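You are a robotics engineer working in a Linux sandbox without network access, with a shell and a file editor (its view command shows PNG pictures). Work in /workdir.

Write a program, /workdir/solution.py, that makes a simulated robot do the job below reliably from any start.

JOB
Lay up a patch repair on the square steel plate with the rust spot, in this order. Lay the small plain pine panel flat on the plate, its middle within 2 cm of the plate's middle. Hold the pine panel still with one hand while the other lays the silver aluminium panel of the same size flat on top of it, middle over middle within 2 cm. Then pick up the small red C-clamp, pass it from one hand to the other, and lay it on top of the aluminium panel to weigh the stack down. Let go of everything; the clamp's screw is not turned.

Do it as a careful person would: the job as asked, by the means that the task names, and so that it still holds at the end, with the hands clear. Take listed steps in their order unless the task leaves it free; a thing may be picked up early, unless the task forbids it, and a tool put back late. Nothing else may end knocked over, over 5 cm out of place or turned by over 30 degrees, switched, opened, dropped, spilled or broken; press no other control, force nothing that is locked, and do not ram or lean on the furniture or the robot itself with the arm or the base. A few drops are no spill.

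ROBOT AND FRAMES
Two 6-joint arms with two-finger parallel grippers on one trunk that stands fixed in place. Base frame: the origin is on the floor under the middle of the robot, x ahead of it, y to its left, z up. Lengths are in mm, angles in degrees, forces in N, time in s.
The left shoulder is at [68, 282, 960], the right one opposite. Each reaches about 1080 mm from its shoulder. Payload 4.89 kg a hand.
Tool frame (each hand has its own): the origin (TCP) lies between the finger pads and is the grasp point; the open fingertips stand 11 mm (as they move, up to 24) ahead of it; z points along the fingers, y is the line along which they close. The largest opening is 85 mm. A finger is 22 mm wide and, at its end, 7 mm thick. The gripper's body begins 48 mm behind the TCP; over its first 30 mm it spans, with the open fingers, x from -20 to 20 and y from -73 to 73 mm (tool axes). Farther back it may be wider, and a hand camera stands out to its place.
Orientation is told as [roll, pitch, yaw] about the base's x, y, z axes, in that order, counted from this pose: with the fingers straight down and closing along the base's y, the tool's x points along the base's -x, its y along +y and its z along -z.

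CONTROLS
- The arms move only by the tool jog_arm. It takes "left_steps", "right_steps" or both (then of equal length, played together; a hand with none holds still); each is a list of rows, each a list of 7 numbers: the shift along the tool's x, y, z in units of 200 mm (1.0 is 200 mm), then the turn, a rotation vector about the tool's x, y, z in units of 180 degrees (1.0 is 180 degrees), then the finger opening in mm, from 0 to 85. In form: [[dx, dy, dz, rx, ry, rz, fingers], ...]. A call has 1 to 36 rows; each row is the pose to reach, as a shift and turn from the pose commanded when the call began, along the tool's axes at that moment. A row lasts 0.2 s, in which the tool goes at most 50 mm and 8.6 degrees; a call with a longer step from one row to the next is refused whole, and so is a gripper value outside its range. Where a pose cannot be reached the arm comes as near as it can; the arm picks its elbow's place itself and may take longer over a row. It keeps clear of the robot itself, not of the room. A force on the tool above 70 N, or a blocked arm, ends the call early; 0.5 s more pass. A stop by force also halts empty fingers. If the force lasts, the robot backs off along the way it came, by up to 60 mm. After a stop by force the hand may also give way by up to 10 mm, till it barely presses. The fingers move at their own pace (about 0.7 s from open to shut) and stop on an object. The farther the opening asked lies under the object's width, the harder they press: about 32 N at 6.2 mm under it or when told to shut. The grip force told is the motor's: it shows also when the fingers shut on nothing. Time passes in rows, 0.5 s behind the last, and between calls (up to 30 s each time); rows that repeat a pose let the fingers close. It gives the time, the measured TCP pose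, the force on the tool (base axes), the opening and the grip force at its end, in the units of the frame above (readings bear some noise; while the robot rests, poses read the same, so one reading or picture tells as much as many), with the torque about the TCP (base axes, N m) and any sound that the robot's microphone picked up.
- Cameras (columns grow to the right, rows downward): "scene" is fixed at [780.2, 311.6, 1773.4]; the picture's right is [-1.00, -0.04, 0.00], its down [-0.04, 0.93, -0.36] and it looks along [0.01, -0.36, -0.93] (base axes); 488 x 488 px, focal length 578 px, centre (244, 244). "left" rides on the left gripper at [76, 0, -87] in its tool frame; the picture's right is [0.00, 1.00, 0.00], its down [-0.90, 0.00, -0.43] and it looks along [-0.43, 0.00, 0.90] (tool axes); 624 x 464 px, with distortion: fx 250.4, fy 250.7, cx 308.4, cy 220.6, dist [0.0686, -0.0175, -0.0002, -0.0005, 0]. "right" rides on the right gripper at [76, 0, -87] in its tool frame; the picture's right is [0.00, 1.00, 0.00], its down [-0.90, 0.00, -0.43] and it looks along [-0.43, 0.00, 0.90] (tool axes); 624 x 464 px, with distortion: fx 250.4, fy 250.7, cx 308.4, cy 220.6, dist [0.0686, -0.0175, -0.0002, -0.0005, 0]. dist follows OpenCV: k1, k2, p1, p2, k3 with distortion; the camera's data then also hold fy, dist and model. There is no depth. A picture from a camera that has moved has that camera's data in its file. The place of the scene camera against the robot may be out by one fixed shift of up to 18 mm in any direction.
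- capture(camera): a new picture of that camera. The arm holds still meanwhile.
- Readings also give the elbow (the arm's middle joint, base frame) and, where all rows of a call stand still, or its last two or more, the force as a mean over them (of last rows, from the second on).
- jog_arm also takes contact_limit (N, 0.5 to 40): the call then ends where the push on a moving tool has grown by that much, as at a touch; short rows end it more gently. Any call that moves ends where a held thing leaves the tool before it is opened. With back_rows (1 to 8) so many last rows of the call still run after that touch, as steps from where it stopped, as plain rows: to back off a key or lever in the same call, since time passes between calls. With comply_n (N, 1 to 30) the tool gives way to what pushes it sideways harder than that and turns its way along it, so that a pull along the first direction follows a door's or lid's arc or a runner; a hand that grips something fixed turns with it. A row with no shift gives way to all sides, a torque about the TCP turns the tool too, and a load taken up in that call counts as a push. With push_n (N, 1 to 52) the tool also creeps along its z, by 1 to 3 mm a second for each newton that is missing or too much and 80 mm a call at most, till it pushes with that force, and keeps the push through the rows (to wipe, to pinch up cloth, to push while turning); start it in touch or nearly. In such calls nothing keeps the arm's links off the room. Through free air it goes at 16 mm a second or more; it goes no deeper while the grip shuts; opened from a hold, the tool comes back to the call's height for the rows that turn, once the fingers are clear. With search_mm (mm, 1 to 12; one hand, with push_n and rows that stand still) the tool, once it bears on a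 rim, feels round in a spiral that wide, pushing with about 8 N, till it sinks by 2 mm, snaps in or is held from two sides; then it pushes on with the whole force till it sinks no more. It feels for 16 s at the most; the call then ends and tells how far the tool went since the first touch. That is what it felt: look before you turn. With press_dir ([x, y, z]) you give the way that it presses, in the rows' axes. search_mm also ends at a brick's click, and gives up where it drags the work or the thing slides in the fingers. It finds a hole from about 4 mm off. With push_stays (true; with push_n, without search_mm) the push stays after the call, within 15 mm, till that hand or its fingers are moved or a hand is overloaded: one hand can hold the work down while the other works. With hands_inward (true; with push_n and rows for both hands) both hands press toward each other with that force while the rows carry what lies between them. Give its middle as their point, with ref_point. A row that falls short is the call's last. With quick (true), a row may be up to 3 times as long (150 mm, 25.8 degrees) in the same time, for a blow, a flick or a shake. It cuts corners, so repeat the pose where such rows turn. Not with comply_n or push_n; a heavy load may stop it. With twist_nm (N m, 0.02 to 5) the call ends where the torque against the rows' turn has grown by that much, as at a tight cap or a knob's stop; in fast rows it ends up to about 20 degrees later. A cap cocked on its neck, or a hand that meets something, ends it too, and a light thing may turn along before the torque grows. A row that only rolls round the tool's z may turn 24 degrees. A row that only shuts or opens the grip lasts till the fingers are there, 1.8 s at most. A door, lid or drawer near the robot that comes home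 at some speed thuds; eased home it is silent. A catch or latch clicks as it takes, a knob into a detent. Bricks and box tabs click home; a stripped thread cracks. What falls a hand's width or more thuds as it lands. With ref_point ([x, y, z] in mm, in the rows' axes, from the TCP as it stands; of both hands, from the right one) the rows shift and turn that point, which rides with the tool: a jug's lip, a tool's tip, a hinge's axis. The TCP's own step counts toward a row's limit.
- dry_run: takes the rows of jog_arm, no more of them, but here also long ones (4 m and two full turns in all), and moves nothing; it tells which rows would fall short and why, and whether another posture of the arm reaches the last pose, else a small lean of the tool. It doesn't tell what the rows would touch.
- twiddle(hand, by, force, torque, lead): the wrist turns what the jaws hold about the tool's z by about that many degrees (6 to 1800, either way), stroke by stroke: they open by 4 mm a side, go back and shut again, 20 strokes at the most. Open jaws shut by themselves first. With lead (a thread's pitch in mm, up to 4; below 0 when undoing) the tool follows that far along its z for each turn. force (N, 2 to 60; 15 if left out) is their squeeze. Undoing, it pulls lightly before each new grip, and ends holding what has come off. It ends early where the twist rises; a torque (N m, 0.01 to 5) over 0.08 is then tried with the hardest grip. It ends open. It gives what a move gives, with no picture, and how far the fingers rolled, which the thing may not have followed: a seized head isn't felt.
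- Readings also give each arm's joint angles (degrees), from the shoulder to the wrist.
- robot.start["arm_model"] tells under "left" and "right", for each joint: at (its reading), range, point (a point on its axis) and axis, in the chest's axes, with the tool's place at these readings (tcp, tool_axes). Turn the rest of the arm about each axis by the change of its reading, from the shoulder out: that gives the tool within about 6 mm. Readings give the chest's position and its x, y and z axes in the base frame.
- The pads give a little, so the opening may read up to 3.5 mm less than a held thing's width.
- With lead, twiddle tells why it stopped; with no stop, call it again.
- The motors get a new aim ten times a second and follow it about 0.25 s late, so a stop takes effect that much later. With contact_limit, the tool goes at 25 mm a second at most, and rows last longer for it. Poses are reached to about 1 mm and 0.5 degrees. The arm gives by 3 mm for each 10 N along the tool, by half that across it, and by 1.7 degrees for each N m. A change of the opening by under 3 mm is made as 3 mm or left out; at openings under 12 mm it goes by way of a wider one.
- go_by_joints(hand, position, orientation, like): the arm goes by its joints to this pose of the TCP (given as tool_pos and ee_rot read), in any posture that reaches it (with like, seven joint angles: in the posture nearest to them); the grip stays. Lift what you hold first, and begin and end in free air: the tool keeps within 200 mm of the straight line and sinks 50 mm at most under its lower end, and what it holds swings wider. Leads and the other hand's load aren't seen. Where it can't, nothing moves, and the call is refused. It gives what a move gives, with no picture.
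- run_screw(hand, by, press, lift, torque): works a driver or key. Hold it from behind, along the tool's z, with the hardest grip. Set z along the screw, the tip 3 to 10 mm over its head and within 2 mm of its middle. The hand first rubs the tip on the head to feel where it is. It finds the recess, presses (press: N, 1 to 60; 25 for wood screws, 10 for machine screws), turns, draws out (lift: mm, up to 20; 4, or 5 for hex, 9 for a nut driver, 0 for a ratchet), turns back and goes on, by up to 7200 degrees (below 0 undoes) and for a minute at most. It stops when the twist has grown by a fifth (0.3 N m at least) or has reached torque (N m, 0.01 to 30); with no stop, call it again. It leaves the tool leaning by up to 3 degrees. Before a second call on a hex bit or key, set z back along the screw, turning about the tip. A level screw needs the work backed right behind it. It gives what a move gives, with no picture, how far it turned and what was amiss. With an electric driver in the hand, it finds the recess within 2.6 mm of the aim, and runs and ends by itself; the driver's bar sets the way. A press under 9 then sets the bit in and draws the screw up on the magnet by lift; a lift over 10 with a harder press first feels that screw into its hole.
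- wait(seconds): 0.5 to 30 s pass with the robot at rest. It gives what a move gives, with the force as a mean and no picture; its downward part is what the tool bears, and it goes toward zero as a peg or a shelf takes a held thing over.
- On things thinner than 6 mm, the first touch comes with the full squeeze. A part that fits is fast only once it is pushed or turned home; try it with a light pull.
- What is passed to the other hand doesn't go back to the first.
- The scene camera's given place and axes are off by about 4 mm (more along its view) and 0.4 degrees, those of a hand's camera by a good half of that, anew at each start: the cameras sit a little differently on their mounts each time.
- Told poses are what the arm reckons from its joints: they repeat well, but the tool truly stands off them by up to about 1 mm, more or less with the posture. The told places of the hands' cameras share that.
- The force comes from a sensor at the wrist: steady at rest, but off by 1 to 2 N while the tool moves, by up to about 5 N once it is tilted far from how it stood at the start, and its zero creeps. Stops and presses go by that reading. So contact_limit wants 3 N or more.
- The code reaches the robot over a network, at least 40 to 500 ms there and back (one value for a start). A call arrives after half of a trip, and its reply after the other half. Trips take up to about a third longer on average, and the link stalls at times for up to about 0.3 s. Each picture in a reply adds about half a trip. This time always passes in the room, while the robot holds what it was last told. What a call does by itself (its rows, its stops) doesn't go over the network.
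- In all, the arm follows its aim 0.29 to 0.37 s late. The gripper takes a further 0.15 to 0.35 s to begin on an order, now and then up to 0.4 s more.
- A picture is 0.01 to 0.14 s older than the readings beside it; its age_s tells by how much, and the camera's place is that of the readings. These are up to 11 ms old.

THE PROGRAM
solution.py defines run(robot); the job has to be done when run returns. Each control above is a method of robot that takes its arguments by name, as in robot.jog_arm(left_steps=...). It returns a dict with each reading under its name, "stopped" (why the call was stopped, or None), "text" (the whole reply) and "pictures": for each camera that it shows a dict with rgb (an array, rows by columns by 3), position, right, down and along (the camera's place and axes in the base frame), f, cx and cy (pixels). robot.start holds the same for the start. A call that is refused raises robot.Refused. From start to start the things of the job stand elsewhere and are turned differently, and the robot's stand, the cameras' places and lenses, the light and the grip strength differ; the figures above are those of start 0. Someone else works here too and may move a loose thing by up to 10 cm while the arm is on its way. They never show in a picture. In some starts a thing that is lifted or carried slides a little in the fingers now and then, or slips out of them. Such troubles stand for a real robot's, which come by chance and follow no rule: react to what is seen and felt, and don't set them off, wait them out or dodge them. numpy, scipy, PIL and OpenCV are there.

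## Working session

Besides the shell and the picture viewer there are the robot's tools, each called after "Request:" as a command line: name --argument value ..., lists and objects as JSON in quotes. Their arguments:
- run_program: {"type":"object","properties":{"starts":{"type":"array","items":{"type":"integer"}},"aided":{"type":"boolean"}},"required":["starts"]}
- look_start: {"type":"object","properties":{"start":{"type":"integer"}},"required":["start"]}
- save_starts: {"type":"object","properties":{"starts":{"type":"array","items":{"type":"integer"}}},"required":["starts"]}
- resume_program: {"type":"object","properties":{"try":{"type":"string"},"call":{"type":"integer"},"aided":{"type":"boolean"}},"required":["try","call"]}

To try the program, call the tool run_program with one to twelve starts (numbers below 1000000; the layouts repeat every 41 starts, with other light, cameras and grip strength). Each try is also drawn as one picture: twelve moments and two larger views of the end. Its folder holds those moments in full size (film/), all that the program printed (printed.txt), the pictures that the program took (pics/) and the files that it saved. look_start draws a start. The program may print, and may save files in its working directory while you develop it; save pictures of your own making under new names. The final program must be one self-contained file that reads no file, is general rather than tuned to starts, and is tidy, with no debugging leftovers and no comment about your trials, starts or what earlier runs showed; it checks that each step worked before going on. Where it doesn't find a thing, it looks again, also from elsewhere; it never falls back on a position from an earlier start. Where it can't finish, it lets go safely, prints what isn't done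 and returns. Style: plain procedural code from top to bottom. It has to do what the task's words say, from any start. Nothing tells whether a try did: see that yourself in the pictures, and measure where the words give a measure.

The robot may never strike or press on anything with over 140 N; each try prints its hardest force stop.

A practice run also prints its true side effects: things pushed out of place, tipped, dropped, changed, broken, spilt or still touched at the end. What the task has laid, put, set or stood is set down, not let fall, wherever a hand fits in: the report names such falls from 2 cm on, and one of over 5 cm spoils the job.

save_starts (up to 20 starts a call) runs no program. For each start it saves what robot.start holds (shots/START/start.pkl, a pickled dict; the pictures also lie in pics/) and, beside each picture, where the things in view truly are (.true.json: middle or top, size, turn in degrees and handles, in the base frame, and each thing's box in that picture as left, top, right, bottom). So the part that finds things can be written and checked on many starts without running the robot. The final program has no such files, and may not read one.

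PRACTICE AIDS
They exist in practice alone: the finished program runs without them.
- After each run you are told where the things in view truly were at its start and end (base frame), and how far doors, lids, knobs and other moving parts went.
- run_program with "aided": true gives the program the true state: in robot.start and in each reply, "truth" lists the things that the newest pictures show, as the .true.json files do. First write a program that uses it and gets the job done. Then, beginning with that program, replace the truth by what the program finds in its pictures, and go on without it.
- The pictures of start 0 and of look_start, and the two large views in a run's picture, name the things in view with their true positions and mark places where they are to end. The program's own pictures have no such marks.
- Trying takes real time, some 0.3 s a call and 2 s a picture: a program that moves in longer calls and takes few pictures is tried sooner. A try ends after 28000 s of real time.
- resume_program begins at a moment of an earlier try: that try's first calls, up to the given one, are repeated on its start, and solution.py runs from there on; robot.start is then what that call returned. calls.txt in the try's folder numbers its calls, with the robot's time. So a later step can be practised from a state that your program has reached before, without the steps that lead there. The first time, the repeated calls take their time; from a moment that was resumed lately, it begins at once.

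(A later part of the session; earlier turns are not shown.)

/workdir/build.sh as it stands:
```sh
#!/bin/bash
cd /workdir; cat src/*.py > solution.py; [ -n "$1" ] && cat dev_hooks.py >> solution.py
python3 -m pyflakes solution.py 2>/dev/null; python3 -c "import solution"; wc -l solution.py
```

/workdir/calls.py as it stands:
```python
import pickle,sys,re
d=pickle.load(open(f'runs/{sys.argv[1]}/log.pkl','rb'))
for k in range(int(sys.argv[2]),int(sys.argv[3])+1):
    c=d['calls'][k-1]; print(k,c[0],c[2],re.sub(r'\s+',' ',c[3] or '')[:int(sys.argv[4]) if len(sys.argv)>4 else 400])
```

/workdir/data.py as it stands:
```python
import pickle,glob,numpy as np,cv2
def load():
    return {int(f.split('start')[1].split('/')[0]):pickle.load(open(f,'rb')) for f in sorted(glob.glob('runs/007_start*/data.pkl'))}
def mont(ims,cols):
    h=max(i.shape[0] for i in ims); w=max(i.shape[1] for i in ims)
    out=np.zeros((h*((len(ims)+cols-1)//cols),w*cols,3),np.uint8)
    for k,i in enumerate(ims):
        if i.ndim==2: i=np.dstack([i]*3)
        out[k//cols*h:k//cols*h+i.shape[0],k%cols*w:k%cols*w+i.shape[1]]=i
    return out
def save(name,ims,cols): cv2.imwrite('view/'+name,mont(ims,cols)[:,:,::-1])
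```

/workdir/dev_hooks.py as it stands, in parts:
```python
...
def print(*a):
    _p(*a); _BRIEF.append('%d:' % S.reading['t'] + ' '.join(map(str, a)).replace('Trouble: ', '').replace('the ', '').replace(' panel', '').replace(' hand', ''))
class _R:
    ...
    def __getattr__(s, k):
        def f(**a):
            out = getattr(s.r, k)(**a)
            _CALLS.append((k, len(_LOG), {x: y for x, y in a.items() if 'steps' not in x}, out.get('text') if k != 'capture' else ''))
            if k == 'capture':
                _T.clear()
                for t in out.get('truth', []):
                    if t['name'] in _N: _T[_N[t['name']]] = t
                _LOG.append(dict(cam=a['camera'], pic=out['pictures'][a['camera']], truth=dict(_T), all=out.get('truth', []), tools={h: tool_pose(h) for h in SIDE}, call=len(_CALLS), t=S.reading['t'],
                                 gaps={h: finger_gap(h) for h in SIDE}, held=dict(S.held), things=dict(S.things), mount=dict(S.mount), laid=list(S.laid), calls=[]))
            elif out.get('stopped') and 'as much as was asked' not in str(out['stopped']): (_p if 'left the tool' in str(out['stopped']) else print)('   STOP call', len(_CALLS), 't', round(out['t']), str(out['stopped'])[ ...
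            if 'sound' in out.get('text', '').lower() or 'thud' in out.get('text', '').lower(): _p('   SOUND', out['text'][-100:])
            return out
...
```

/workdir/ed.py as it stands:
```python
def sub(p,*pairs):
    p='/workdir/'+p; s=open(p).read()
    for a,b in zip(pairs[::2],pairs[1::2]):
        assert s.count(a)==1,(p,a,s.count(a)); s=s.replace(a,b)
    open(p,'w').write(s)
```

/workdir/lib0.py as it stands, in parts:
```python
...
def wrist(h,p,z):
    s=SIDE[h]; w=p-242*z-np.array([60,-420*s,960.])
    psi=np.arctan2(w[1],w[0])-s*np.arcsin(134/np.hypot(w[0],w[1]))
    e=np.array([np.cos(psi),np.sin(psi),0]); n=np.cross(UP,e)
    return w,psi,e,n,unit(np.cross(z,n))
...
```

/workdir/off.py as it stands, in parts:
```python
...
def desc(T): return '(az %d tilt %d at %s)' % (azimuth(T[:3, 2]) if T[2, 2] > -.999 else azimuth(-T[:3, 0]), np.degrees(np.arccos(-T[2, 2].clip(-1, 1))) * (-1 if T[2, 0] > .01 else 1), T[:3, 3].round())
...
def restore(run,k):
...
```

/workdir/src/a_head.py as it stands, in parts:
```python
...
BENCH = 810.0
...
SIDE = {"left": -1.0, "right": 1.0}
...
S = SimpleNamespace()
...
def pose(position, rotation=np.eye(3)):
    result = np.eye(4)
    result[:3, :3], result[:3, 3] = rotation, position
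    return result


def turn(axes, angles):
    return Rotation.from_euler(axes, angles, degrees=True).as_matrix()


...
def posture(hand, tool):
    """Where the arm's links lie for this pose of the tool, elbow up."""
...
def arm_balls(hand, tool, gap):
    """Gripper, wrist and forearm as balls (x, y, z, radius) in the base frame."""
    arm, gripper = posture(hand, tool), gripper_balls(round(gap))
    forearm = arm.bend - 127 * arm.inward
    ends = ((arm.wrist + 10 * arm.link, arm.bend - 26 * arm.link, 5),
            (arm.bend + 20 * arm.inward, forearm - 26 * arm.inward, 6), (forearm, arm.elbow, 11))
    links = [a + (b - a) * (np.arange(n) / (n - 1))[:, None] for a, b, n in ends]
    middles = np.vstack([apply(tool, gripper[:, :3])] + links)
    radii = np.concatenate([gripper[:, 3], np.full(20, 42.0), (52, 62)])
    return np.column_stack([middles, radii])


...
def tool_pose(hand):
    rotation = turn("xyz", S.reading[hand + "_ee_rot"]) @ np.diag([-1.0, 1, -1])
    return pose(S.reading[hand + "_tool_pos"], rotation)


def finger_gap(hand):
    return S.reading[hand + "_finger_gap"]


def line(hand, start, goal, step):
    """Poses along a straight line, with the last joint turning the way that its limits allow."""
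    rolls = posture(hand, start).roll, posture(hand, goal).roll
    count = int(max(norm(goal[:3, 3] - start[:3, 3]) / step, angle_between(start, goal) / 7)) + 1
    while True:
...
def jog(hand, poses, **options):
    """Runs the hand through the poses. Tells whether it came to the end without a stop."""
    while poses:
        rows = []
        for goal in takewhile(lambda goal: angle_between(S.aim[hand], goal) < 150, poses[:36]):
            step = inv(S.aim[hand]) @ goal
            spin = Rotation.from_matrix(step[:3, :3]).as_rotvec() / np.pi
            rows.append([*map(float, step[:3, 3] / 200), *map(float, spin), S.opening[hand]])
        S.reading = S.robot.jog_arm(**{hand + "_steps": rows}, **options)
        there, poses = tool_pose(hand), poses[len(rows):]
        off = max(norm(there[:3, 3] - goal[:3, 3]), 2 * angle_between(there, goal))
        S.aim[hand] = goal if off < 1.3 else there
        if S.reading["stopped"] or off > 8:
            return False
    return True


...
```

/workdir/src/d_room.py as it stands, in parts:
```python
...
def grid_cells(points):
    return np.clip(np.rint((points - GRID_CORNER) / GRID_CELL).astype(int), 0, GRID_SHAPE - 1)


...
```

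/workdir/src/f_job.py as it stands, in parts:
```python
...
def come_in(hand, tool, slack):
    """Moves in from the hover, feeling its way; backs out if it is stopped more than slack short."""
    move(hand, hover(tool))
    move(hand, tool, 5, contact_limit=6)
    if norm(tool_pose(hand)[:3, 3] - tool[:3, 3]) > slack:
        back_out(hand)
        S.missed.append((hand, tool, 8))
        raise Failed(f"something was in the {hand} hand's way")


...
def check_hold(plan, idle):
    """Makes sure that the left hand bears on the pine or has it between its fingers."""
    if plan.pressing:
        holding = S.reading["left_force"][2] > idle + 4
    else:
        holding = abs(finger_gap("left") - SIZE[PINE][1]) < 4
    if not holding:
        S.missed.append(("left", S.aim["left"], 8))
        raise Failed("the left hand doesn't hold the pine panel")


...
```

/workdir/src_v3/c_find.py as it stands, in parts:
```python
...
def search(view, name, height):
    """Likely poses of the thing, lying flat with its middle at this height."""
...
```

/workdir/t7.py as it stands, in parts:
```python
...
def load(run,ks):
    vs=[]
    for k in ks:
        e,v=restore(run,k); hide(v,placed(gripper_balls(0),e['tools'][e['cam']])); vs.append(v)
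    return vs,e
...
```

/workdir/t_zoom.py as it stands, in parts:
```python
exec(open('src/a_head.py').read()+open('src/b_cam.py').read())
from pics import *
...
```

```bash
cd /workdir && cat src/d_room.py
```

```text
# ---------------------------------------------------------------- room to move

GRID_CORNER, GRID_CELL, GRID_SHAPE = np.array([540.0, -700.0, BENCH]), 5.0, np.array([140, 280, 70])


def distance_to(name, frame, points):
    beyond = abs((points - frame[:3, 3]) @ frame[:3, :3]) - np.array(SIZE[name]) / 2
    return norm(np.maximum(beyond, 0), axis=1)


def grid_cells(points):
    return np.clip(np.rint((points - GRID_CORNER) / GRID_CELL).astype(int), 0, GRID_SHAPE - 1)


def map_clutter():
    """Keeps the distance to whatever else stands on the bench, from the points seen on it."""
    kept = ((S.points > GRID_CORNER) & (S.points < GRID_CORNER + GRID_CELL * GRID_SHAPE)).all(axis=1)
    for name, frame in S.things.items():
        kept &= distance_to(name, frame, S.points) > 16
    S.points = S.points[kept]
    cells, heights = grid_cells(S.points), np.full(GRID_SHAPE[:2], -1, np.float32)
    np.maximum.at(heights, tuple(cells[:, :2].T), cells[:, 2])
    # What lies behind a tall thing or on top of it can't be seen well, so it counts as taken.
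    tall = np.where(heights > 140 / GRID_CELL, 1.5 * heights - 60 / GRID_CELL, -1)
    heights = np.maximum(heights, np.maximum.accumulate(tall, axis=0))
    S.clutter = distance_transform_edt(np.arange(GRID_SHAPE[2]) > heights[..., None], GRID_CELL)


def body_balls(name, frame):
    """A thing of the job as balls in the base frame."""
    x, y, z = np.array(SIZE[name]) / 2
    spots = product(np.linspace(8 - x, x - 8, 5), np.linspace(8 - y, y - 8, 5), [0])
    return np.column_stack([apply(frame, list(spots)), np.full(25, z + 2)])


def hand_balls(hand, tool):
    """The arm as it is now, with what it holds, at this pose of the tool."""
    balls = arm_balls(hand, tool, finger_gap(hand))
    if S.held[hand]:
        name, grip = S.held[hand]
        balls = np.vstack([balls, body_balls(name, tool @ inv(grip))])
    return balls


def clearance(balls, things, touched=()):
    """How much room an arm has, where 20 is ample and under 4 too little.

    The bench and the job's things are known better than the clutter and may come closer
    to the gripper, closest of all to its fingers.
    """
    middles, radii = balls[:, :3], balls[:, 3]
    known, fingers = middles[:, 2] - BENCH - radii, np.inf
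    for name, frame in things.items():
        distance = distance_to(name, frame, middles) - radii
        known = np.minimum(known, distance)
        if name not in touched:
            fingers = min(fingers, distance[:FINGER_BALLS].min())
    clutter = S.clutter[tuple(grid_cells(middles).T)] - radii
    known += np.where(radii < 40, 8, -4)
    return min(clutter.min(), known[FINGER_BALLS:].min(), 6 + 4 * fingers)


def shortfall(room, ample):
    return np.inf if room < 4 else (max(0, ample - room) / 4) ** 2


def hover(tool, loaded=False):
    """The pose from which the hand comes in to this one; a load is kept lower."""
    return shifted(tool, 30 * UP - (10 if loaded else 50) * tool[:3, 2])


def setbacks(hand, tool):
    """What it costs to try again about a pose at which something went wrong."""
    return sum(cost for who, goal, cost in S.missed if who == hand
               and norm(goal[:3, 3] - tool[:3, 3]) < 100 and angle_between(goal, tool) < 9)


def strain(hand, tool, gap, things, touched=()):
    """What it costs to work at this pose: nothing if there is reach and room to spare."""
    arms = posture(hand, tool), posture(hand, shifted(tool, 40 * UP)), posture(hand, hover(tool))
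    if not all(arm.reachable for arm in arms):
        return np.inf
    room = clearance(arm_balls(hand, tool, gap), things, touched)
    if room >= 4:
        room = min(room, clearance(arm_balls(hand, hover(tool), gap), things))
    stretch = max(790, *[arm.stretch for arm in arms])
    return shortfall(room, 20) + (stretch - 790) ** 2 / 80 + setbacks(hand, tool)


def route_cost(hand, poses):
    other = hand_balls(OTHER[hand], S.aim[OTHER[hand]])
    rooms = []
    for tool in [S.aim[hand]] + poses:
        if rooms and not posture(hand, tool).reachable:
            return np.inf
        balls = hand_balls(hand, tool)
        rooms.append(min(clearance(balls, S.things), gap_between(balls, other)))
    allowance = max(0, 6 - min(rooms[0], max(0, rooms[-1])))
    return sum(shortfall(room + allowance, 28) for room in rooms)


def travel(hand, goal):
    """Takes the hand to the goal by the lowest way that is clear, with a load over the bench."""
    start, routes = S.aim[hand], []
    for rise, pull, detour in product((0, 20, 45, 80, 140, 220), (0, 1), (0, 1)):
        height = min(min(start[2, 3], goal[2, 3]) + rise, 1130)
        corners = []
        for end in (start, goal):
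            way = UP - pull * end[:3, 2]
            corners.append(shifted(end, way / way[2] * max(0, height - end[2, 3])))
        if detour:
            back = 780 if S.held[hand] else 640
            corners[1:1] = [shifted(corner, [min(0, back - corner[0, 3]), 0, 0]) for corner in corners]
        poses = [start]
        for corner in corners + [goal]:
            if not np.allclose(corner, poses[-1], atol=0.01):
                poses += line(hand, poses[-1], corner, 22 if S.held[hand] else 35)
        if len(poses) == 1:
            return
        overhang = min(start[0, 3], goal[0, 3], 780) - min(tool[0, 3] for tool in poses)
        cost = len(poses) / 3 + (rise + 3 * max(0, overhang)) / 8 * bool(S.held[hand])
        if cost < min([route[0] for route in routes], default=np.inf):
            routes.append((cost + route_cost(hand, poses[1:]), poses[1:]))
    cost, poses = min(routes, key=lambda route: route[0])
    if cost == np.inf:
        S.missed.append((hand, goal, 8))
        raise Failed(f"the {hand} hand has no clear way")
    if not jog(hand, poses):
        if S.held[hand]:
            check_load(hand)
        S.missed.append((hand, goal, 12))
        raise Failed(f"the {hand} hand was stopped on its way")


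def park(hand):
    """Takes an empty hand back, out of the other's way and out of the scene camera's sight line."""
    if not S.held[hand]:
        travel(hand, pose([490, -430 * SIDE[hand], 1060], pointing(0, 0)))


# ---------------------------------------------------------------- planning

HALF_TURN = pose([0, 0, 0], turn("z", 180))
PANEL_OPEN, CLAMP_OPEN = 65, 54


def width(name, grip):
    """How wide the thing is between the fingers."""
    if name != CLAMP:
        return 56
    return 40.5 if abs(grip[0, 1]) > 0.7 else 70


def opening_for(name, grip):
    return width(name, grip) + (13.5 if name == CLAMP else 9)


def without(*names):
    return {name: frame for name, frame in S.things.items() if name not in names}


def both_ways(frame):
    return frame, frame @ HALF_TURN


def cheapest(options):
    """Of tuples that begin with a cost, the cheapest; its cost is infinite if there is none."""
    return min(options, key=lambda option: option[0], default=(np.inf, None))


def astride(name, direction, tilt, corner):
    """The tool in a thing's frame with a finger on either side of it.

    The fingers' lowest corner is at this place along direction, just above the thing's underside.
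    """
    rotation, lean = pointing(direction, tilt), np.radians(abs(tilt))
    ahead = heading(direction) * (-1 if tilt < 0 else 1)
    tip = (corner + 11 * np.cos(lean)) * ahead + (2 - SIZE[name][2] / 2 + 11 * np.sin(lean)) * UP
    if name == CLAMP:
        tip += (-7.75, 0, 0) if direction % 180 else (-13, 12.5, 0)
    return pose(tip - tip_length(width(name, rotation)) * rotation[:, 2], rotation)


def grip_at(name, direction, tilt, place):
    """Like astride, but with the pads' middle at this place, halfway up the thing."""
    lean, depth = np.radians(max(abs(tilt), 1)), SIZE[name][2] / 2 - 2
    behind = depth * np.tan(lean)
    ahead = min(depth / np.tan(lean), 22 / np.cos(lean) - behind)
    return astride(name, direction, tilt, place - (ahead - behind) / 2)


def panel_picks(name, things):
    """The right hand's ways to take a panel: cost, grip and the panel's pose that it refers to."""
    picks = []
    for tilt, place in product(range(-50, 51, 10), (0, -12, 12, -24, 24)):
        grip = grip_at(name, 0, tilt, place)
        cost, frame = cheapest((strain("right", frame @ grip, PANEL_OPEN, things, [name]), frame)
                               for frame in both_ways(things[name]))
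        if cost < np.inf:
            picks.append((cost + (place / 14) ** 2 + abs(tilt) / 30, grip, frame))
    return picks


@lru_cache(maxsize=None)
def holds(pressing):
    """Ways to hold the pine that leave its top nearly free: cost, tool and the aluminium's pose.

    The fingers either grip one end by its sides or, shut, press on the rim of one long side.
    The aluminium lies off the middle by what they take up. Poses are in the pine's frame.
    """
    if not pressing:
        ways = []
        for tilt in (35, 45, -35, -45, -55, -65):
            lean = np.radians(abs(tilt))
            front = min(22 * np.cos(lean), 22 / np.cos(lean) - 18 * np.tan(lean))
            tool = astride(PINE, 0 if tilt > 0 else 180, tilt, -35 - front)
            ways.append((0, tool, pose([13, 0, 20])))
        return ways
    ways = []
    for direction, tilt, roll in product(range(-140, -19, 10), range(35, 60, 6), (90, 270)):
        rotation = pointing(direction, tilt, roll)
        tips = np.array(list(product((-11, 11), (-7, 7), [tip_length(0)]))) @ rotation.T
        lowest = tips[tips[:, 2] < tips[:, 2].min() + 0.5]
        contact = lowest[np.argmin(lowest[:, 1])]
        offset = 4 + contact[1] - tips[:, 1].min() + 2.5
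        ways += [(12 + (offset - 10) / 2, pose((place, 24, 10) - contact, rotation), pose([0, -offset, 20]))
                 for place in (0, 19, 38) if offset < 15.5]
    return ways


def plan_alu(pine, picks, pressing):
    """The best way to hold the pine at this pose and lay the aluminium on it, with its cost."""
    things, best = without(PINE, ALU), (np.inf, None)
    usual = pine @ pose([0, -13, 20] if pressing else [13, 0, 20])
    layers = []
    for (cost, grip, source), way in product(picks, both_ways(np.eye(4))):
        cost += strain("right", usual @ way @ grip, PANEL_OPEN, things)
        if cost < np.inf:
            layers.append((cost, grip, source, way))
    layers.sort(key=lambda layer: layer[0])
    gap = 0 if pressing else PANEL_OPEN
    for base, holder, alu in holds(pressing) if layers else ():
        base += strain("left", pine @ holder, gap, things, [PLATE])
        if base + layers[0][0] >= best[0]:
            continue
        left = arm_balls("left", pine @ holder, 0 if pressing else SIZE[PINE][1])
        for cost, grip, source, way in layers:
            if base + cost >= best[0]:
                break
            tool = pine @ alu @ way @ grip
            cost += base + shortfall(min(gap_between(left, arm_balls("right", at, PANEL_OPEN))
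                                         for at in (tool, hover(tool), hover(tool, True))), 15)
            if cost < best[0]:
                best = cost, SimpleNamespace(pine=pine, holder=holder, pressing=pressing,
                                             alu=alu @ way, grip=grip, source=source)
    return best


def waiting_pose(tool, holder):
    """Where the right hand waits beside the plate, turned as for laying, while the left takes hold."""
    left = np.vstack([arm_balls("left", at, PANEL_OPEN) for at in (holder, hover(holder))])
    options = []
    for angle, distance in product(range(0, 360, 20), (60, 100, 140, 180)):
        wait = shifted(hover(tool, True), distance * heading(angle))
        if posture("right", wait).reachable:
            balls, load = hand_balls("right", wait), (wait @ inv(S.held["right"][1]))[:3, 3]
            cost = shortfall(clearance(balls, S.things), 28) + shortfall(gap_between(balls, left) / 3, 25)
            cost += sum(max(0, 65 - distance_to(name, frame, load[None] * (1, 1, 0) + BENCH * UP)[0]) / 10
                        for name, frame in S.things.items())
            options.append((cost + max(0, 790 - load[0]) / 5 + distance / 100, wait))
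    cost, wait = cheapest(options)
    if cost == np.inf:
        raise Failed("the right hand has no place to wait at")
    return wait


def plan_pine():
    """How to take the pine and where to lay it, so that the aluminium can follow."""
    alu_picks, picks = panel_picks(ALU, without(PINE)), panel_picks(PINE, S.things)
    middle, others, options = S.things[PLATE][:3, 3] + 16 * UP, without(PINE), []
    for pressing, nearer in product((False, True), (0, 9)) if picks else ():
        if cheapest(options)[0] < 6 + 12 * pressing:
            continue
        for yaw in range(0, 360, 10):
            pine = pose(middle - (nearer, 0, 0), turn("z", yaw))
            later = plan_alu(pine, alu_picks, pressing)[0] + nearer / 3
            if later < cheapest(options)[0]:
                options += [(later + cost + strain("right", goal @ grip, PANEL_OPEN, others, [PLATE]),
                             (source, grip, goal))
                            for (cost, grip, source), goal in product(picks, both_ways(pine))]
    return cheapest(options)


def clamp_grips():
    """Grips across the clamp: cost, grip and the end (handle or far jaw) that the hand leans to."""
    return [(abs(tilt - 35) / 15, grip_at(CLAMP, direction, tilt, place), direction)
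            for direction, place in ((90, -2), (270, -42)) for tilt in range(0, 61, 10)]


def clamp_goals():
    """Poses with the clamp's weight over the aluminium's middle, about along its length."""
    return [(abs(yaw) / 10, way @ pose([0, 0, 18], turn("z", 90 + yaw)) @ pose([4, -4, 0]))
            for way in both_ways(S.things[ALU]) for yaw in (0, -10, 10, -20, 20)]


def plan_meeting(giver, grip, second):
    """The best pose for the clamp to change hands at, low over a free part of the bench."""
    things, options = without(CLAMP), []
    for y, z, yaw in product(range(-240, 241, 80), (860, 905), range(0, 360, 30)):
        frame = pose([800, y, z], turn("z", yaw))
        if SIDE[giver] * (frame @ second)[1, 2] > 0.01 or SIDE[giver] * (frame @ grip)[1, 2] < -0.01:
            continue
        below = np.array([[800, y, BENCH]])
        nearest = min(distance_to(name, at, below)[0] for name, at in things.items())
        cost = max(0, 110 - nearest) / 15 + (z - 860) / 15 + abs(y) / 200
        if cost < cheapest(options)[0]:
            cost += strain(giver, frame @ grip, CLAMP_OPEN, things)
            cost += strain(OTHER[giver], frame @ second, CLAMP_OPEN, things)
            gap = gap_between(arm_balls(giver, frame @ grip, CLAMP_OPEN)[FINGER_BALLS:],
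                              arm_balls(OTHER[giver], frame @ second, CLAMP_OPEN)[FINGER_BALLS:])
            options.append((cost + shortfall(gap, 20), frame))
    return cheapest(options)


def plan_clamp():
    """Which hand takes the clamp, with which grip, the other hand's grip and where they meet."""
    pairs, best = [], (np.inf, None)
    for giver in SIDE:
        firsts = [(cost + strain(giver, S.things[CLAMP] @ grip, CLAMP_OPEN, S.things, [CLAMP]), grip, end)
                  for cost, grip, end in clamp_grips()]
        seconds = [(cost + plan_goal(OTHER[giver], CLAMP, grip, clamp_goals())[0], grip, end)
                   for cost, grip, end in clamp_grips()]
        for (first_cost, grip, end), (second_cost, second, other_end) in product(firsts, seconds):
            if end != other_end:
                gap = gap_between(placed(gripper_balls(CLAMP_OPEN), grip),
                                  placed(gripper_balls(CLAMP_OPEN), second))
                pairs.append((first_cost + second_cost + shortfall(gap, 14), giver, grip, second))
    for cost, giver, grip, second in sorted(pairs, key=lambda pair: pair[0])[:12]:
        if cost < best[0]:
            extra, meeting = plan_meeting(giver, grip, second)
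            best = cheapest([best, (cost + extra, (giver, grip, second, meeting))])
    return best


def plan_goal(hand, name, grip, goals):
    """Of goals (cost, pose) for a thing held by this grip, the one that is easiest to lay it at."""
    things, opening = without(name), opening_for(name, grip)
    return cheapest((cost + strain(hand, goal @ grip, opening, things, S.laid + [PLATE]), goal)
                    for cost, goal in goals)
```

```bash
cd /workdir && python calls.py 024_start134 84 84 2000 | cut -c600-; echo; python calls.py 024_start138 100 100 2000 | cut -c600-; cat off.py | head -60; ls runs/024_start134 runs/024_start134/film
```

```text
-372.9, 1218.1] left joints allow a turn about the tool's z of: [70.0, -270.0] the left forearm leant on something, up to 41 N chest position: [-0.9, -0.1, 959.9] chest axes: [[1.0, 0.0, 0.001], [0.0, 1.0, 0.0003], [-0.001, -0.0003, 1.0]] hardest press of base, trunk or arm so far: 40 N

 -449.0, 1241.1] left joints allow a turn about the tool's z of: [260.0, -80.0] the left forearm leant on something, up to 41 N chest position: [-1.4, -0.4, 960.0] chest axes: [[1.0, 0.0, 0.0016], [0.0, 1.0, 0.0002], [-0.0016, -0.0002, 1.0]] hardest press of base, trunk or arm so far: 41 N
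import glob,pickle,sys,time
exec(''.join(open(f).read() for f in sorted(glob.glob('/workdir/src/*.py'))))
np.set_printoptions(precision=1,suppress=True,linewidth=170)
S.shoulder={h:np.array([60,-420*SIDE[h],960.]) for h in SIDE}
def desc(T): return '(az %d tilt %d at %s)' % (azimuth(T[:3, 2]) if T[2, 2] > -.999 else azimuth(-T[:3, 0]), np.degrees(np.arccos(-T[2, 2].clip(-1, 1))) * (-1 if T[2, 0] > .01 else 1), T[:3, 3].round())
_C={}; S.missed=[]
def restore(run,k):
    if run not in _C:
        _C.clear(); d=pickle.load(open(glob.glob(f'/workdir/runs/{run}/log.pkl')[0] if not run.startswith('/') else run,'rb'))
        taken=np.zeros(GRID_SHAPE,bool); taken[tuple(d['clutter'].T)]=True
        _C[run]=d['log'],distance_transform_edt(~taken,5).astype(np.float32)
    log,S.clutter=_C[run]; e=log[k]
    S.things,S.held,S.mount,S.laid,S.aim=dict(e['things']),dict(e['held']),e['mount'],list(e['laid']),dict(e['tools'])
    S.reading={}; S.opening=dict(e['gaps'])
    for h in SIDE:
        T=e['tools'][h]; S.reading.update({h+'_tool_pos':T[:3,3],h+'_ee_rot':Rotation.from_matrix(T[:3,:3]@np.diag([-1.,1,-1])).as_euler('xyz',degrees=True),h+'_finger_gap':e['gaps'][h]})
    c=e['cam']; return e,view_of(e['pic'],np.zeros(3) if c=='scene' else e['tools'][c][:3,:3]@S.mount[c])
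def clutter_image():
    H=(S.clutter==0).sum(axis=2)*5
    im=cv2.applyColorMap(np.clip(H*1.6,0,255).astype(np.uint8),cv2.COLORMAP_TURBO)[:,:,::-1].copy(); im[H==0]=0
    im=cv2.resize(im,None,fx=3,fy=3,interpolation=cv2.INTER_NEAREST)
    for n,F in S.things.items():
        q=apply(F,np.array([(1,1,0),(1,-1,0),(-1,-1,0),(-1,1,0)])*SIZE[n]/2)
        cv2.polylines(im,[((q[:,1::-1]-GRID_CORNER[1::-1]+2.5)*.6).astype(int)],True,(255,255,255))
    return im
from data import save
runs/024_start134:
calls.txt
dev.txt
film
film.png
log.pkl
pics
printed.txt
solution.py

runs/024_start134/film:
00_0s.png
01_20s.png
02_50s.png
03_70s.png
04_98s.png
05_121s.png
06_158s.png
07_190s.png
08_232s.png
09_274s.png
10_327s.png
11_366s.png
```

```bash
cd /workdir && cat > t_lean.py <<'E'
import pickle,sys,re,glob
for f in sorted(sum([glob.glob(f'runs/{p}*/log.pkl') for p in sys.argv[1:]],[])):
    d=pickle.load(open(f,'rb')); out=[]
    for k,c in enumerate(d['calls']):
        t=c[3] or ''
        for m in re.finditer(r'[^\n]*(leant|leaned|bumped|struck|touch(ed)? )[^\n]*',t):
            if 'as much as was asked' in m.group(0): continue
            h='left' if 'left' in m.group(0) else 'right'
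            out.append((k+1,m.group(0)[:70],re.search(h+r'_tool_pos: (.*)',t).group(1),re.search(h+r'_ee_rot: (.*)',t).group(1),re.search(h+r'_joint angles: (.*)',t).group(1),re.search(h+r'_elbow: (.*)',t).group(1)))
    last=[re.search(r'hardest press[^\n]*',c[3] or '') for c in d['calls']]
    last=[m.group(0) for m in last if m]
    if out or last:
        print(f[5:-8],last[-1][-8:] if last else '')
        for o in out[:3]: print('   ',*o)
E
python t_lean.py 0
```

```text
Traceback (most recent call last):
  File "/workdir/t_lean.py", line 4, in <module>
    for k,c in enumerate(d['calls']):
                         ~^^^^^^^^^
KeyError: 'calls'
```

```bash
cd /workdir && sed -i "s/d=pickle.load(open(f,'rb')); out=\[\]/d=pickle.load(open(f,'rb')); out=[]\n    if not isinstance(d,dict) or 'calls' not in d: continue/" t_lean.py && python t_lean.py 0 | cut -c1-230; head -c 1200 runs/024_start134/calls.txt
```

```text
021_start100 ar: 72 N
    62 the left forearm leant on something, up to 72 N [893.1, 40.0, 875.9] [-65.8, 0.1, 100.9] [24.0, 65.1, 0.0, 64.8, 191.2, 121.4, 106.1] [408.9, 257.1, 1138.9]
    63 the left forearm leant on something, up to 72 N [895.6, 39.6, 879.9] [-66.6, 0.6, 100.9] [24.0, 65.3, 0.0, 64.2, 191.8, 121.4, 106.0] [410.1, 256.9, 1137.2]
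021_start97 ar: 73 N
    64 the left forearm leant on something, up to 30 N [984.9, -33.2, 860.1] [65.4, -0.2, -80.4] [25.7, 87.3, 0.0, 18.6, 166.7, 121.6, -73.4] [440.1, 230.2, 980.0]
    65 the left forearm leant on something, up to 80 N [986.2, -34.4, 863.1] [66.1, -0.7, -80.5] [25.7, 88.0, 0.0, 17.1, 166.7, 121.6, -73.5] [440.1, 228.8, 975.3]
    66 the left forearm leant on something, up to 38 N [986.5, -34.5, 863.3] [66.1, -0.7, -80.5] [25.7, 88.0, 0.0, 17.1, 166.7, 121.6, -73.5] [440.1, 228.8, 975.3]
022_start108 ar: 79 N
    63 the left forearm leant on something, up to 67 N [962.6, -18.1, 867.3] [-66.0, 0.4, 80.0] [20.4, 73.7, 0.0, 48.0, 187.3, 99.3, 94.7] [440.0, 270.9, 1079.0]
    64 the left forearm leant on something, up to 80 N [964.3, -18.9, 868.9] [-66.4, 0.5, 80.0] [20.5, 73.8, 0.0, 47.7, 187.5, 99.3, 94.7] [440.0, 270.9, 1079.0]
    65 the left forearm leant on something, up to 22 N [964.3, -19.0, 869.2] [-66.4, 0.5, 79.9] [20.5, 73.7, 0.0, 47.8, 187.6, 99.3, 94.6] [440.0, 270.9, 1079.0]
022_start114 ar: 85 N
    84 the left forearm leant on something, up to 5 N [982.2, -7.4, 864.7] [-65.3, -0.2, 89.5] [21.9, 77.7, 0.0, 38.8, 180.1, 109.4, 99.1] [443.2, 259.0, 1051.0]
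    85 the left forearm leant on something, up to 56 N [983.0, -7.9, 868.1] [-66.3, 0.2, 89.6] [21.8, 78.3, 0.0, 37.7, 180.7, 109.4, 99.1] [444.0, 259.0, 1045.8]
    86 the left forearm leant on something, up to 107 N [985.9, -9.3, 881.5] [-67.1, 0.5, 89.5] [21.9, 77.5, 0.0, 37.6, 180.8, 109.4, 99.1] [442.9, 259.1, 1051.9]
023_start122 
    62 the left forearm leant on something, up to 15 N [1001.4, -13.4, 866.1] [-53.1, -0.1, 70.0] [16.7, 74.0, 0.0, 37.8, 164.9, 87.4, 87.9] [448.9, 295.9, 1077.2]
    63 the left forearm leant on something, up to 8 N [1001.1, -13.1, 860.2] [-53.2, -0.1, 70.0] [16.7, 74.5, 0.0, 37.7, 165.4, 87.4, 88.0] [449.9, 295.9, 1074.0]
024_start134 ar: 41 N
    84 the left forearm leant on something, up to 41 N [1028.4, 90.0, 868.8] [47.7, -0.2, -109.2] [9.5, 70.8, 0.0, 40.6, 158.6, 82.8, -96.3] [455.2, 347.0, 1099.9]
    85 the left forearm leant on something, up to 41 N [1028.5, 90.1, 868.9] [47.7, -0.2, -109.2] [9.5, 70.8, 0.0, 40.6, 158.6, 82.8, -96.3] [455.2, 347.0, 1099.9]
    86 the left forearm leant on something, up to 41 N [1028.5, 90.1, 868.9] [47.7, -0.2, -109.2] [9.5, 70.8, 0.0, 40.6, 158.6, 82.8, -96.3] [455.2, 347.0, 1099.9]
024_start138 ar: 42 N
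    100 the left forearm leant on something, up to 41 N [998.3, -22.5, 882.0] [-53.9, 0.0, 70.2] [17.3, 73.5, 0.0, 37.2, 164.5, 87.9, 88.6] [447.0, 292.0, 1081.0]
    101 the left forearm leant on something, up to 42 N [960.9, -8.7, 926.6] [-53.0, 0.1, 70.2] [17.2, 62.6, 0.0, 51.9, 167.6, 87.9, 88.5] [418.0, 302.0, 1155.1]
    132 the left forearm leant on something, up to 7 N [987.9, -35.2, 860.1] [-53.2, -0.3, 60.4] [16.2, 73.7, 0.0, 39.4, 165.5, 79.4, 81.6] [450.1, 300.1, 1080.0]
1 2.4 s jog_arm
2 4.7 s jog_arm
3 4.8 s capture
4 7.1 s jog_arm
5 7.3 s capture
6 8.6 s jog_arm
7 8.9 s capture
8 10.3 s jog_arm
9 10.6 s capture
10 15.0 s jog_arm
11 17.7 s jog_arm
12 17.9 s capture
13 20.1 s jog_arm
14 20.4 s capture
15 21.8 s jog_arm
16 22.1 s capture
17 23.5 s jog_arm
18 23.7 s capture
19 28.7 s jog_arm
20 28.9 s capture
21 50.1 s jog_arm
22 50.4 s capture
23 55.3 s jog_arm
24 58.2 s jog_arm
25 58.4 s capture
26 62.4 s jog_arm
27 66.1 s jog_arm
28 66.3 s capture
29 69.5 s jog_arm
30 69.7 s capture
31 80.7 s jog_arm
32 82.6 s jog_arm
33 82.8 s capture
34 84.0 s jog_arm
35 87.8 s jog_arm
36 88.0 s capture
37 90.0 s jog_arm
38 91.6 s jog_arm
39 97.5 s jog_arm
40 102.4 s jog_arm
41 104.9 s jog_arm
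42 105.1 s capture
43 106.5 s jog_arm
44 108.7 s jog_arm
45 111.5 s jog_arm
46 111.8 s capture
47 113.6 s jog_arm
48 115.8 s jog_arm
49 121.0 s jog_arm
50 122.2 s jog_arm
51 122.4 s capture
52 123.7 s jog_arm
53 123.9 s capture
54 127.9 s jog_arm
55 128.2 s capture
56 129.4 s jog_arm
57 133.4 s jog_arm
58 133.7 s capture
59 136.2 s jog_arm
60 139.5 s jog_arm
61 139.8 s capture
62 141.1 s jog_arm
63 141.3 s capture
64 146.3 s jog_arm
65 150.2 s jog_arm
66 150.4 s capture
6
```

```bash
cd /workdir && cat > t_fore.py <<'E'
from off import *
import re
rows=[]
for f in sorted(glob.glob('runs/02*/log.pkl')+glob.glob('runs/019*/log.pkl')):
    d=pickle.load(open(f,'rb')); best={}
    for k,c in enumerate(d['calls']):
        t=c[3] or ''
        if 'left_tool_pos' not in t: continue
        for h in SIDE:
            g=lambda n: eval(re.search(h+'_'+n+r': (.*)',t).group(1))
            T=pose(g('tool_pos'),turn('xyz',g('ee_rot'))@np.diag([-1.,1,-1])); a=posture(h,T); fo=a.bend-127*a.inward
            m=re.search(h+r' (\w+) leant on something, up to (\d+)',t)
            r=(round(fo[2]-BENCH),f[5:-8],k+1,h,m.group(2) if m else '-',fo.round(),a.bend.round(),a.wrist.round(),a.elbow.round(),g('elbow'))
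            key=(h,bool(m))
            if key not in best or r[0]<best[key][0]: best[key]=r
    rows+=best.values()
rows.sort(key=lambda r:r[0])
for r in rows[:30]: print(*r)
print()
for r in rows[30:]:
    if r[4]!='-': print(*r)
E
python t_fore.py
```

```text
63 021_start97 72 left - [780.  65. 873.] [725. -49. 873.] [768. -70. 961.] [443. 236. 976.] [439.8, 229.2, 976.0]
63 021_start97 65 left 80 [780.  65. 873.] [725. -49. 873.] [768. -70. 961.] [443. 236. 977.] [440.1, 228.8, 975.3]
64 022_start108 64 left 80 [753. 154. 874.] [708.  35. 874.] [746.  20. 966.] [ 442.  277. 1079.] [440.0, 270.9, 1079.0]
65 022_start108 71 left - [752. 154. 875.] [708.  35. 875.] [746.  21. 966.] [ 442.  277. 1080.] [439.9, 271.0, 1080.0]
65 022_start114 85 left 56 [769. 128. 875.] [722.  10. 875.] [761.  -6. 965.] [ 446.  265. 1049.] [444.0, 259.0, 1045.8]
68 021_start100 61 left - [682. 136. 878.] [630.  20. 878.] [675.  -0. 965.] [ 414.  263. 1135.] [411.0, 256.0, 1134.1]
74 022_start114 95 left - [772. 126. 884.] [725.   9. 884.] [763.  -7. 975.] [ 445.  265. 1051.] [443.2, 259.1, 1051.1]
77 021_start100 62 left 72 [684. 134. 887.] [632.  18. 887.] [676.  -2. 975.] [ 412.  263. 1139.] [408.9, 257.1, 1138.9]
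82 023_start118 80 left - [732. 202. 892.] [694.  81. 892.] [742.  66. 979.] [ 433.  303. 1126.] [431.1, 295.9, 1125.0]
83 024_start128 63 left - [804. 168. 893.] [765.  47. 893.] [812.  31. 980.] [ 458.  289. 1031.] [455.9, 282.0, 1030.9]
83 024_start155 84 left - [769. 166. 893.] [727.  46. 893.] [775.  30. 980.] [ 445.  286. 1079.] [443.1, 280.2, 1079.1]
84 021_start99 61 left - [768. 235. 894.] [738. 112. 894.] [787. 100. 980.] [ 448.  323. 1103.] [447.0, 316.0, 1103.0]
84 023_start119 63 left - [790. 176. 894.] [750.  55. 894.] [798.  39. 980.] [ 453.  292. 1058.] [451.0, 286.1, 1058.2]
84 024_start141 61 left - [697. 253. 894.] [666. 130. 894.] [715. 118. 980.] [ 422.  329. 1163.] [420.9, 323.0, 1163.1]
85 019_start5 60 left - [809. 169. 895.] [770.  48. 895.] [818.  33. 981.] [ 459.  290. 1025.] [457.2, 282.9, 1025.0]
85 021_start101 83 left - [751. 141. 895.] [704.  23. 895.] [752.   4. 981.] [ 437.  272. 1090.] [434.1, 265.8, 1090.0]
85 023_start87 66 left - [806. 168. 895.] [767.  47. 895.] [815.  31. 981.] [ 458.  289. 1029.] [456.2, 283.0, 1029.0]
85 024_start149 64 left - [747. 114. 895.] [696.  -2. 895.] [745. -24. 979.] [ 433.  258. 1082.] [431.2, 250.9, 1081.1]
87 022_start109 91 left - [824. 228. 897.] [794. 104. 897.] [880.  84. 944.] [ 467.  321. 1031.] [465.9, 315.1, 1032.1]
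99 020_start93 44 right - [ 793. -219.  909.] [761. -96. 909.] [817. -81. 990.] [ 454. -316. 1080.] [452.0, -309.0, 1079.9]
103 024_start134 75 right - [ 547. -351.  913.] [ 531. -225.  913.] [ 595. -217.  989.] [ 362. -382. 1257.] [360.9, -375.1, 1257.0]
104 022_start110 87 left - [515. 437. 914.] [522. 310. 914.] [586. 313. 991.] [ 351.  435. 1270.] [351.1, 427.9, 1270.0]
104 024_start155 54 right - [ 546. -236.  914.] [ 502. -117.  914.] [565. -94. 989.] [ 354. -313. 1248.] [352.0, -307.0, 1248.0]
107 021_start93 57 right - [ 535. -164.  917.] [476. -52. 917.] [536. -20. 990.] [ 343. -273. 1241.] [339.0, -266.0, 1241.1]
110 021_start103 206 right - [ 570. -419.  920.] [ 572. -292.  920.] [ 646. -293.  987.] [ 366. -423. 1255.] [365.8, -415.9, 1255.0]
110 021_start107 105 right - [ 644. -416.  920.] [ 645. -289.  920.] [ 719. -289.  988.] [ 395. -422. 1222.] [395.0, -415.0, 1221.9]
113 023_start122 72 left - [797. 192. 923.] [761.  70. 923.] [ 818.   53. 1004.] [ 452.  303. 1073.] [451.0, 296.1, 1073.1]
113 024_start138 134 left - [796. 199. 923.] [760.  77. 923.] [ 818.   60. 1003.] [ 452.  306. 1078.] [450.0, 300.0, 1078.0]
113 024_start138 133 left 5 [796. 199. 923.] [760.  77. 923.] [ 818.   61. 1003.] [ 452.  306. 1079.] [450.0, 300.0, 1078.0]
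115 023_start122 63 left 8 [798. 192. 925.] [761.  70. 925.] [ 819.   53. 1005.] [ 452.  303. 1074.] [449.9, 295.9, 1074.0]

118 024_start134 119 left 8 [792. 302. 928.] [773. 176. 928.] [ 835.  167. 1006.] [ 452.  361. 1113.] [451.1, 353.9, 1114.1]
```

View /workdir/runs/024_start134/film/07_190s.png

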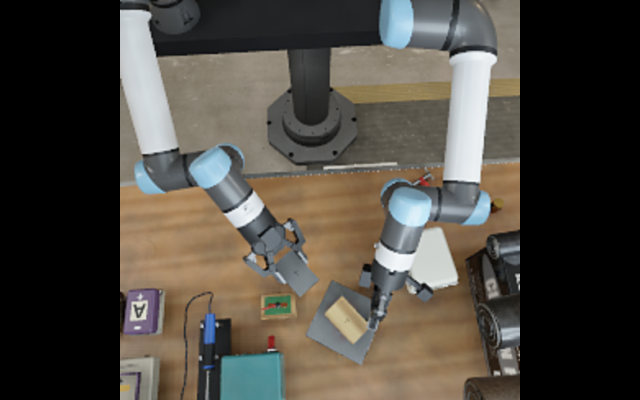

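```bash
cd /workdir && cat > t_near.py <<'E'
from off import *
import re
for run,k in (('024_start134',84),('024_start134',119),('024_start138',100),('024_start138',133),('023_start122',62)):
    d=pickle.load(open(f'runs/{run}/log.pkl','rb')); t=d['calls'][k-1][3]; h='left'
    restore(run,20)
    g=lambda n: eval(re.search(h+'_'+n+r': (.*)',t).group(1))
    T=pose(g('tool_pos'),turn('xyz',g('ee_rot'))@np.diag([-1.,1,-1])); B=arm_balls(h,T,0)
    objs={}
    for e in d['log']:
        for o in e['all']: objs[o['name']]=o
    print(run,k,desc(T),'clutter',(S.clutter[tuple(grid_cells(B[:,:3]).T)]-B[:,3]).min().round())
    for n,o in objs.items():
        if 'size' not in o or n in('hitch plate','pine cleat'): continue
        c=np.array(o.get('centre') or o.get('middle')); R=turn('z',o['yaw']); bey=abs((B[:,:3]-c)@R)-np.array(o['size'])/2
        dist=norm(np.maximum(bey,0),axis=1)-B[:,3]; i=dist.argmin()
        if dist[i]<60: print('   ',n,c,o['size'],o['yaw'],'dist %.0f'%dist[i],'ball',i-len(B),B[i].round())
E
python t_near.py
```

```text
024_start134 84 (az -19 tilt 47 at [1028.   90.  869.]) clutter 14.0
    aluminium spacer [1033.   28.  852.] [90.0, 56.0, 20.0] 42.0 dist -2 ball -87 [1042.   78.  858.    4.]
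    C-clamp [1034.   34.  870.] [56.0, 95.0, 16.0] 132.0 dist -2 ball -86 [1037.   79.  865.    6.]
    screw assortment box [909. 218. 855.] [130.0, 103.0, 90.0] 10.0 dist 14 ball -24 [985. 193. 936.  23.]
    box [1090.  420.  905.] [170.0, 380.0, 190.0] -90.0 dist 43 ball -12 [818. 312. 958.  42.]
024_start134 119 (az -30 tilt 53 at [1003.   70.  860.]) clutter 20.0
    aluminium spacer [1033.   28.  852.] [90.0, 56.0, 20.0] 42.0 dist -1 ball -84 [1015.   55.  851.    4.]
    C-clamp [1034.   34.  870.] [56.0, 95.0, 16.0] 132.0 dist 2 ball -83 [1010.   58.  858.    6.]
    screw assortment box [909. 218. 855.] [130.0, 103.0, 90.0] 10.0 dist 14 ball -34 [950. 156. 920.  12.]
024_start138 100 (az -19 tilt 53 at [998. -22. 882.]) clutter 28.0
    aluminium spacer [1025.  -76.  852.] [90.0, 56.0, 20.0] 52.0 dist 7 ball -81 [1009.  -34.  867.    4.]
    C-clamp [1025.  -70.  870.] [56.0, 95.0, 16.0] 142.0 dist -2 ball -84 [1013.  -35.  873.    4.]
    screw assortment box [918. 117. 855.] [130.0, 103.0, 90.0] 8.0 dist 25 ball -35 [941.  49. 932.  12.]
    box [1090.  320.  905.] [170.0, 380.0, 190.0] -90.0 dist 58 ball -12 [804. 207. 944.  42.]
024_start138 133 (az -29 tilt 53 at [988. -35. 860.]) clutter 20.0
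    aluminium spacer [1025.  -76.  852.] [90.0, 56.0, 20.0] 52.0 dist 2 ball -84 [1001.  -50.  851.    4.]
    C-clamp [1025.  -70.  870.] [56.0, 95.0, 16.0] 142.0 dist 5 ball -83 [995. -47. 858.   6.]
    screw assortment box [918. 117. 855.] [130.0, 103.0, 90.0] 8.0 dist 13 ball -34 [934.  51. 919.  12.]
    box [1090.  320.  905.] [170.0, 380.0, 190.0] -90.0 dist 56 ball -12 [803. 224. 923.  42.]
023_start122 62 (az -19 tilt 53 at [1001.  -13.  866.]) clutter 19.0
    aluminium spacer [1038.  -52.  852.] [90.0, 56.0, 20.0] 52.0 dist 1 ball -84 [1016.  -26.  857.    4.]
    C-clamp [1040.  -46.  870.] [56.0, 95.0, 16.0] 140.0 dist 2 ball -84 [1016.  -26.  857.    4.]
    screw assortment box [922. 113. 855.] [130.0, 103.0, 90.0] 8.0 dist 6 ball -35 [945.  58. 917.  12.]
    box [1090.  320.  905.] [170.0, 380.0, 190.0] -90.0 dist 54 ball -12 [806. 216. 931.  42.]
```

```bash
cd /workdir && cat > t_bounds.py <<'E'
from off import *
import re
res={k:[] for k in ('fore_end','fore_mid','w1','w2','w3')}
for f in sorted(glob.glob('runs/01[4-9]*/log.pkl')+glob.glob('runs/02*/log.pkl')):
    d=pickle.load(open(f,'rb'))
    if 'calls' not in d: continue
    objs={}
    for e in d['log']:
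        for o in e.get('all',[]):
            if o['name'] in('screw assortment box','box','pipe coupling') and 'size' in o: objs[o['name']]=o
    best={}
    for k,c in enumerate(d['calls']):
        t=c[3] or ''
        if 'left_tool_pos' not in t: continue
        for h in SIDE:
            g=lambda n: eval(re.search(h+'_'+n+r': (.*)',t).group(1))
            T=pose(g('tool_pos'),turn('xyz',g('ee_rot'))@np.diag([-1.,1,-1])); a=posture(h,T); fo=a.bend-127*a.inward
            m=re.search(h+r' (\w+) leant on something, up to (\d+)',t)
            segs=dict(fore_end=fo[None],fore_mid=np.linspace(fo,a.elbow,14)[3:],w1=np.linspace(fo,a.bend,8)[3:],w2=np.linspace(a.bend,a.wrist,6),w3=np.linspace(a.wrist,T[:3,3]-140*T[:3,2],6))
            for s,P in segs.items():
                ds=[((P[P[:,0]>620,2]-BENCH).min(initial=999),'bench')]
                for n,o in objs.items():
                    bey=abs((P-o['centre'])@turn('z',o['yaw']))-np.array(o['size'])/2
                    ds.append((norm(np.maximum(bey,0),axis=1).min(),n[:9]))
                r=(*min(ds),f[5:-8],k+1,h,m.group(2) if m else '-')
                key=(s,bool(m))
                if key not in best or r[0]<best[key][0]: best[key]=r
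    for (s,m),r in best.items(): res[s].append(r)
for s,rs in res.items():
    rs.sort(); print(s)
    for r in rs[:14 if s=='fore_end' else 5]: print('   %.0f'%r[0],*r[1:])
E
python t_bounds.py; python - <<'E'
import pickle
s=pickle.load(open('/workdir/shots/0/start.pkl','rb')); print(list(s)); print(s['arm_model']['left'])
E
```

```text
fore_end
   63 bench 021_start97 75 left -
   63 bench 021_start97 74 left 4
   64 bench 022_start108 64 left 80
   65 bench 022_start108 71 left -
   65 bench 022_start114 85 left 56
   67 screw ass 021_start99 60 left -
   68 bench 021_start100 61 left -
   68 screw ass 024_start134 121 left -
   68 screw ass 024_start134 119 left 8
   68 screw ass 022_start109 79 left -
   69 screw ass 023_start122 73 left -
   69 screw ass 024_start138 134 left -
   69 screw ass 021_start93 110 left -
   69 screw ass 024_start138 133 left 5
fore_mid
   86 bench 021_start97 75 left -
   86 bench 021_start97 74 left 4
   105 bench 022_start114 85 left 56
   112 bench 022_start108 64 left 80
   112 bench 022_start108 71 left -
w1
   54 screw ass 021_start93 110 left -
   60 screw ass 024_start134 129 left -
   60 screw ass 024_start134 119 left 8
   63 bench 021_start97 75 left -
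   63 bench 021_start97 74 left 4
w2
   57 screw ass 022_start109 91 left -
   60 screw ass 021_start93 114 left -
   63 bench 021_start97 75 left -
   63 bench 021_start97 74 left 4
   64 bench 022_start108 64 left 80
w3
   53 screw ass 023_start122 74 left -
   54 screw ass 023_start122 63 left 8
   55 screw ass 021_start99 62 left -
   57 screw ass 022_start109 91 left -
   57 screw ass 024_start134 129 left -
['stopped', 'text', 't', 'left_tool_pos', 'left_ee_rot', 'left_force', 'left_wrist_torque', 'left_finger_gap', 'left_grasp_force', 'left_joint angles', 'left_elbow', 'right_tool_pos', 'right_ee_rot', 'right_force', 'right_wrist_torque', 'right_finger_gap', 'right_grasp_force', 'right_joint angles', 'right_elbow', 'chest position', 'chest axes', 'pictures', 'arm_model']
{'at': [-3.38, 18.15, 0.0, 81.21, 99.38, 90.01, -3.39], 'range': [[-170.0, 170.0], [-95.0, 112.0], [0.0, 0.0], [2.0, 164.0], [-66.0, 273.0], [-170.0, 170.0], [-175.0, 175.0]], 'point': [[60.0, 420.0, 0.0], [68.2, 282.2, 0.0], [68.2, 282.2, 0.0], [192.6, 420.8, 403.9], [578.7, 443.7, 340.1], [586.2, 316.9, 340.1], [686.0, 322.8, 240.1]], 'axis': [[0.0, 0.0, -1.0], [-0.059, 0.9983, 0.0], [0.0, 0.0, 0.0], [-0.059, 0.9983, 0.0], [0.059, -0.9983, 0.0], [0.9983, 0.059, 0.0003], [-0.0003, -0.0001, 1.0]], 'slides': [False, False, False, False, False, False, False], 'tcp': [686.1, 322.8, 98.1], 'tool_axes': [[-1.0, 0.0001, -0.0003], [0.0001, 1.0, 0.0001], [0.0003, 0.0001, -1.0]]}
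```

```bash
cd /workdir && python - <<'E'
from ed import sub
sub('src/a_head.py',
'''    ends = ((arm.wrist + 10 * arm.link, arm.bend - 26 * arm.link, 5),
            (arm.bend + 20 * arm.inward, forearm - 26 * arm.inward, 6), (forearm, arm.elbow, 11))''',
'''    ends = ((arm.wrist + 5 * arm.link, arm.bend - 15 * arm.link, 5),
            (arm.bend + 12 * arm.inward, forearm, 5), (forearm, arm.elbow, 10))''',
'np.full(20, 42.0), (52, 62)])','np.full(10, 49.0), np.full(10, 67.0)])',
'''def finger_gap(hand):
    return S.reading[hand + "_finger_gap"]
''','''def finger_gap(hand):
    return S.reading[hand + "_finger_gap"]


def leaning():
    """Whether an arm bore on something with its links, where the wrist's sensor doesn't feel it."""
    return "leant on" in S.reading["text"]
''',
'if S.reading["stopped"] or off > 8:','if S.reading["stopped"] or leaning() or off > 8:')
sub('src/f_job.py',
'    if norm(tool_pose(hand)[:3, 3] - tool[:3, 3]) > slack:','    if leaning() or norm(tool_pose(hand)[:3, 3] - tool[:3, 3]) > slack:',
'''    if not holding:
        S.missed.append(("left", S.aim["left"], 8))''','''    if leaning() or not holding:
        S.missed.append(("left", S.aim["left"], 8))''')
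sub('dev_hooks.py',
"            if 'sound' in out","            if 'leant' in out.get('text', ''): print('   LEAN call', len(_CALLS), out['text'].split('leant')[0][-18:], out['text'].split('leant')[1][14:26])\n            if 'sound' in out")
E
cat t_plan2.py; grep -n "S.reading" src/e_look.py src/c_find.py
```

```text
from off import *
import off
for run in sys.argv[1:]:
  for path in sorted(glob.glob(f'/workdir/runs/{run}*/log.pkl')):
    restore(path,0); log=off._C[path][0]
    k=min(i for i,e in enumerate(log) if any(c[2]==12 for c in e['calls'])); e,v=restore(path,k)
    if S.things[PLATE][0,3]<900: continue
    t0=time.time(); cost,plan=plan_pine(); out=[path.split('/')[3][4:],S.things[PLATE][:2,3].round(),'%.1f %.0fs'%(cost,time.time()-t0)]
    if plan:
        goal=plan[2]; del S.things[PINE]; S.things[PINE]=goal; picks=panel_picks(ALU,S.things)
        c,p=cheapest(plan_alu(q,picks,pr) for q in both_ways(goal) for pr in (False,True))
        tool=p.pine@p.alu@p.grip; L=p.pine@p.holder; lb=arm_balls('left',L,0 if p.pressing else 56); S.held['right']=(ALU,p.grip)
        out+=['near %.0f'%(S.things[PLATE][0,3]-goal[0,3]),'press' if p.pressing else 'grip','%.1f'%c,desc(tool)[:-25],desc(L)[:-25],'off %.1f'%norm(p.alu[:2,3]),'gaps',np.array([gap_between(arm_balls('right',T,65),lb) for T in (tool,hover(tool,True),shifted(tool,22*UP))]+[gap_between(hand_balls('right',hover(tool,True)),lb)])]
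    print(*out)
```

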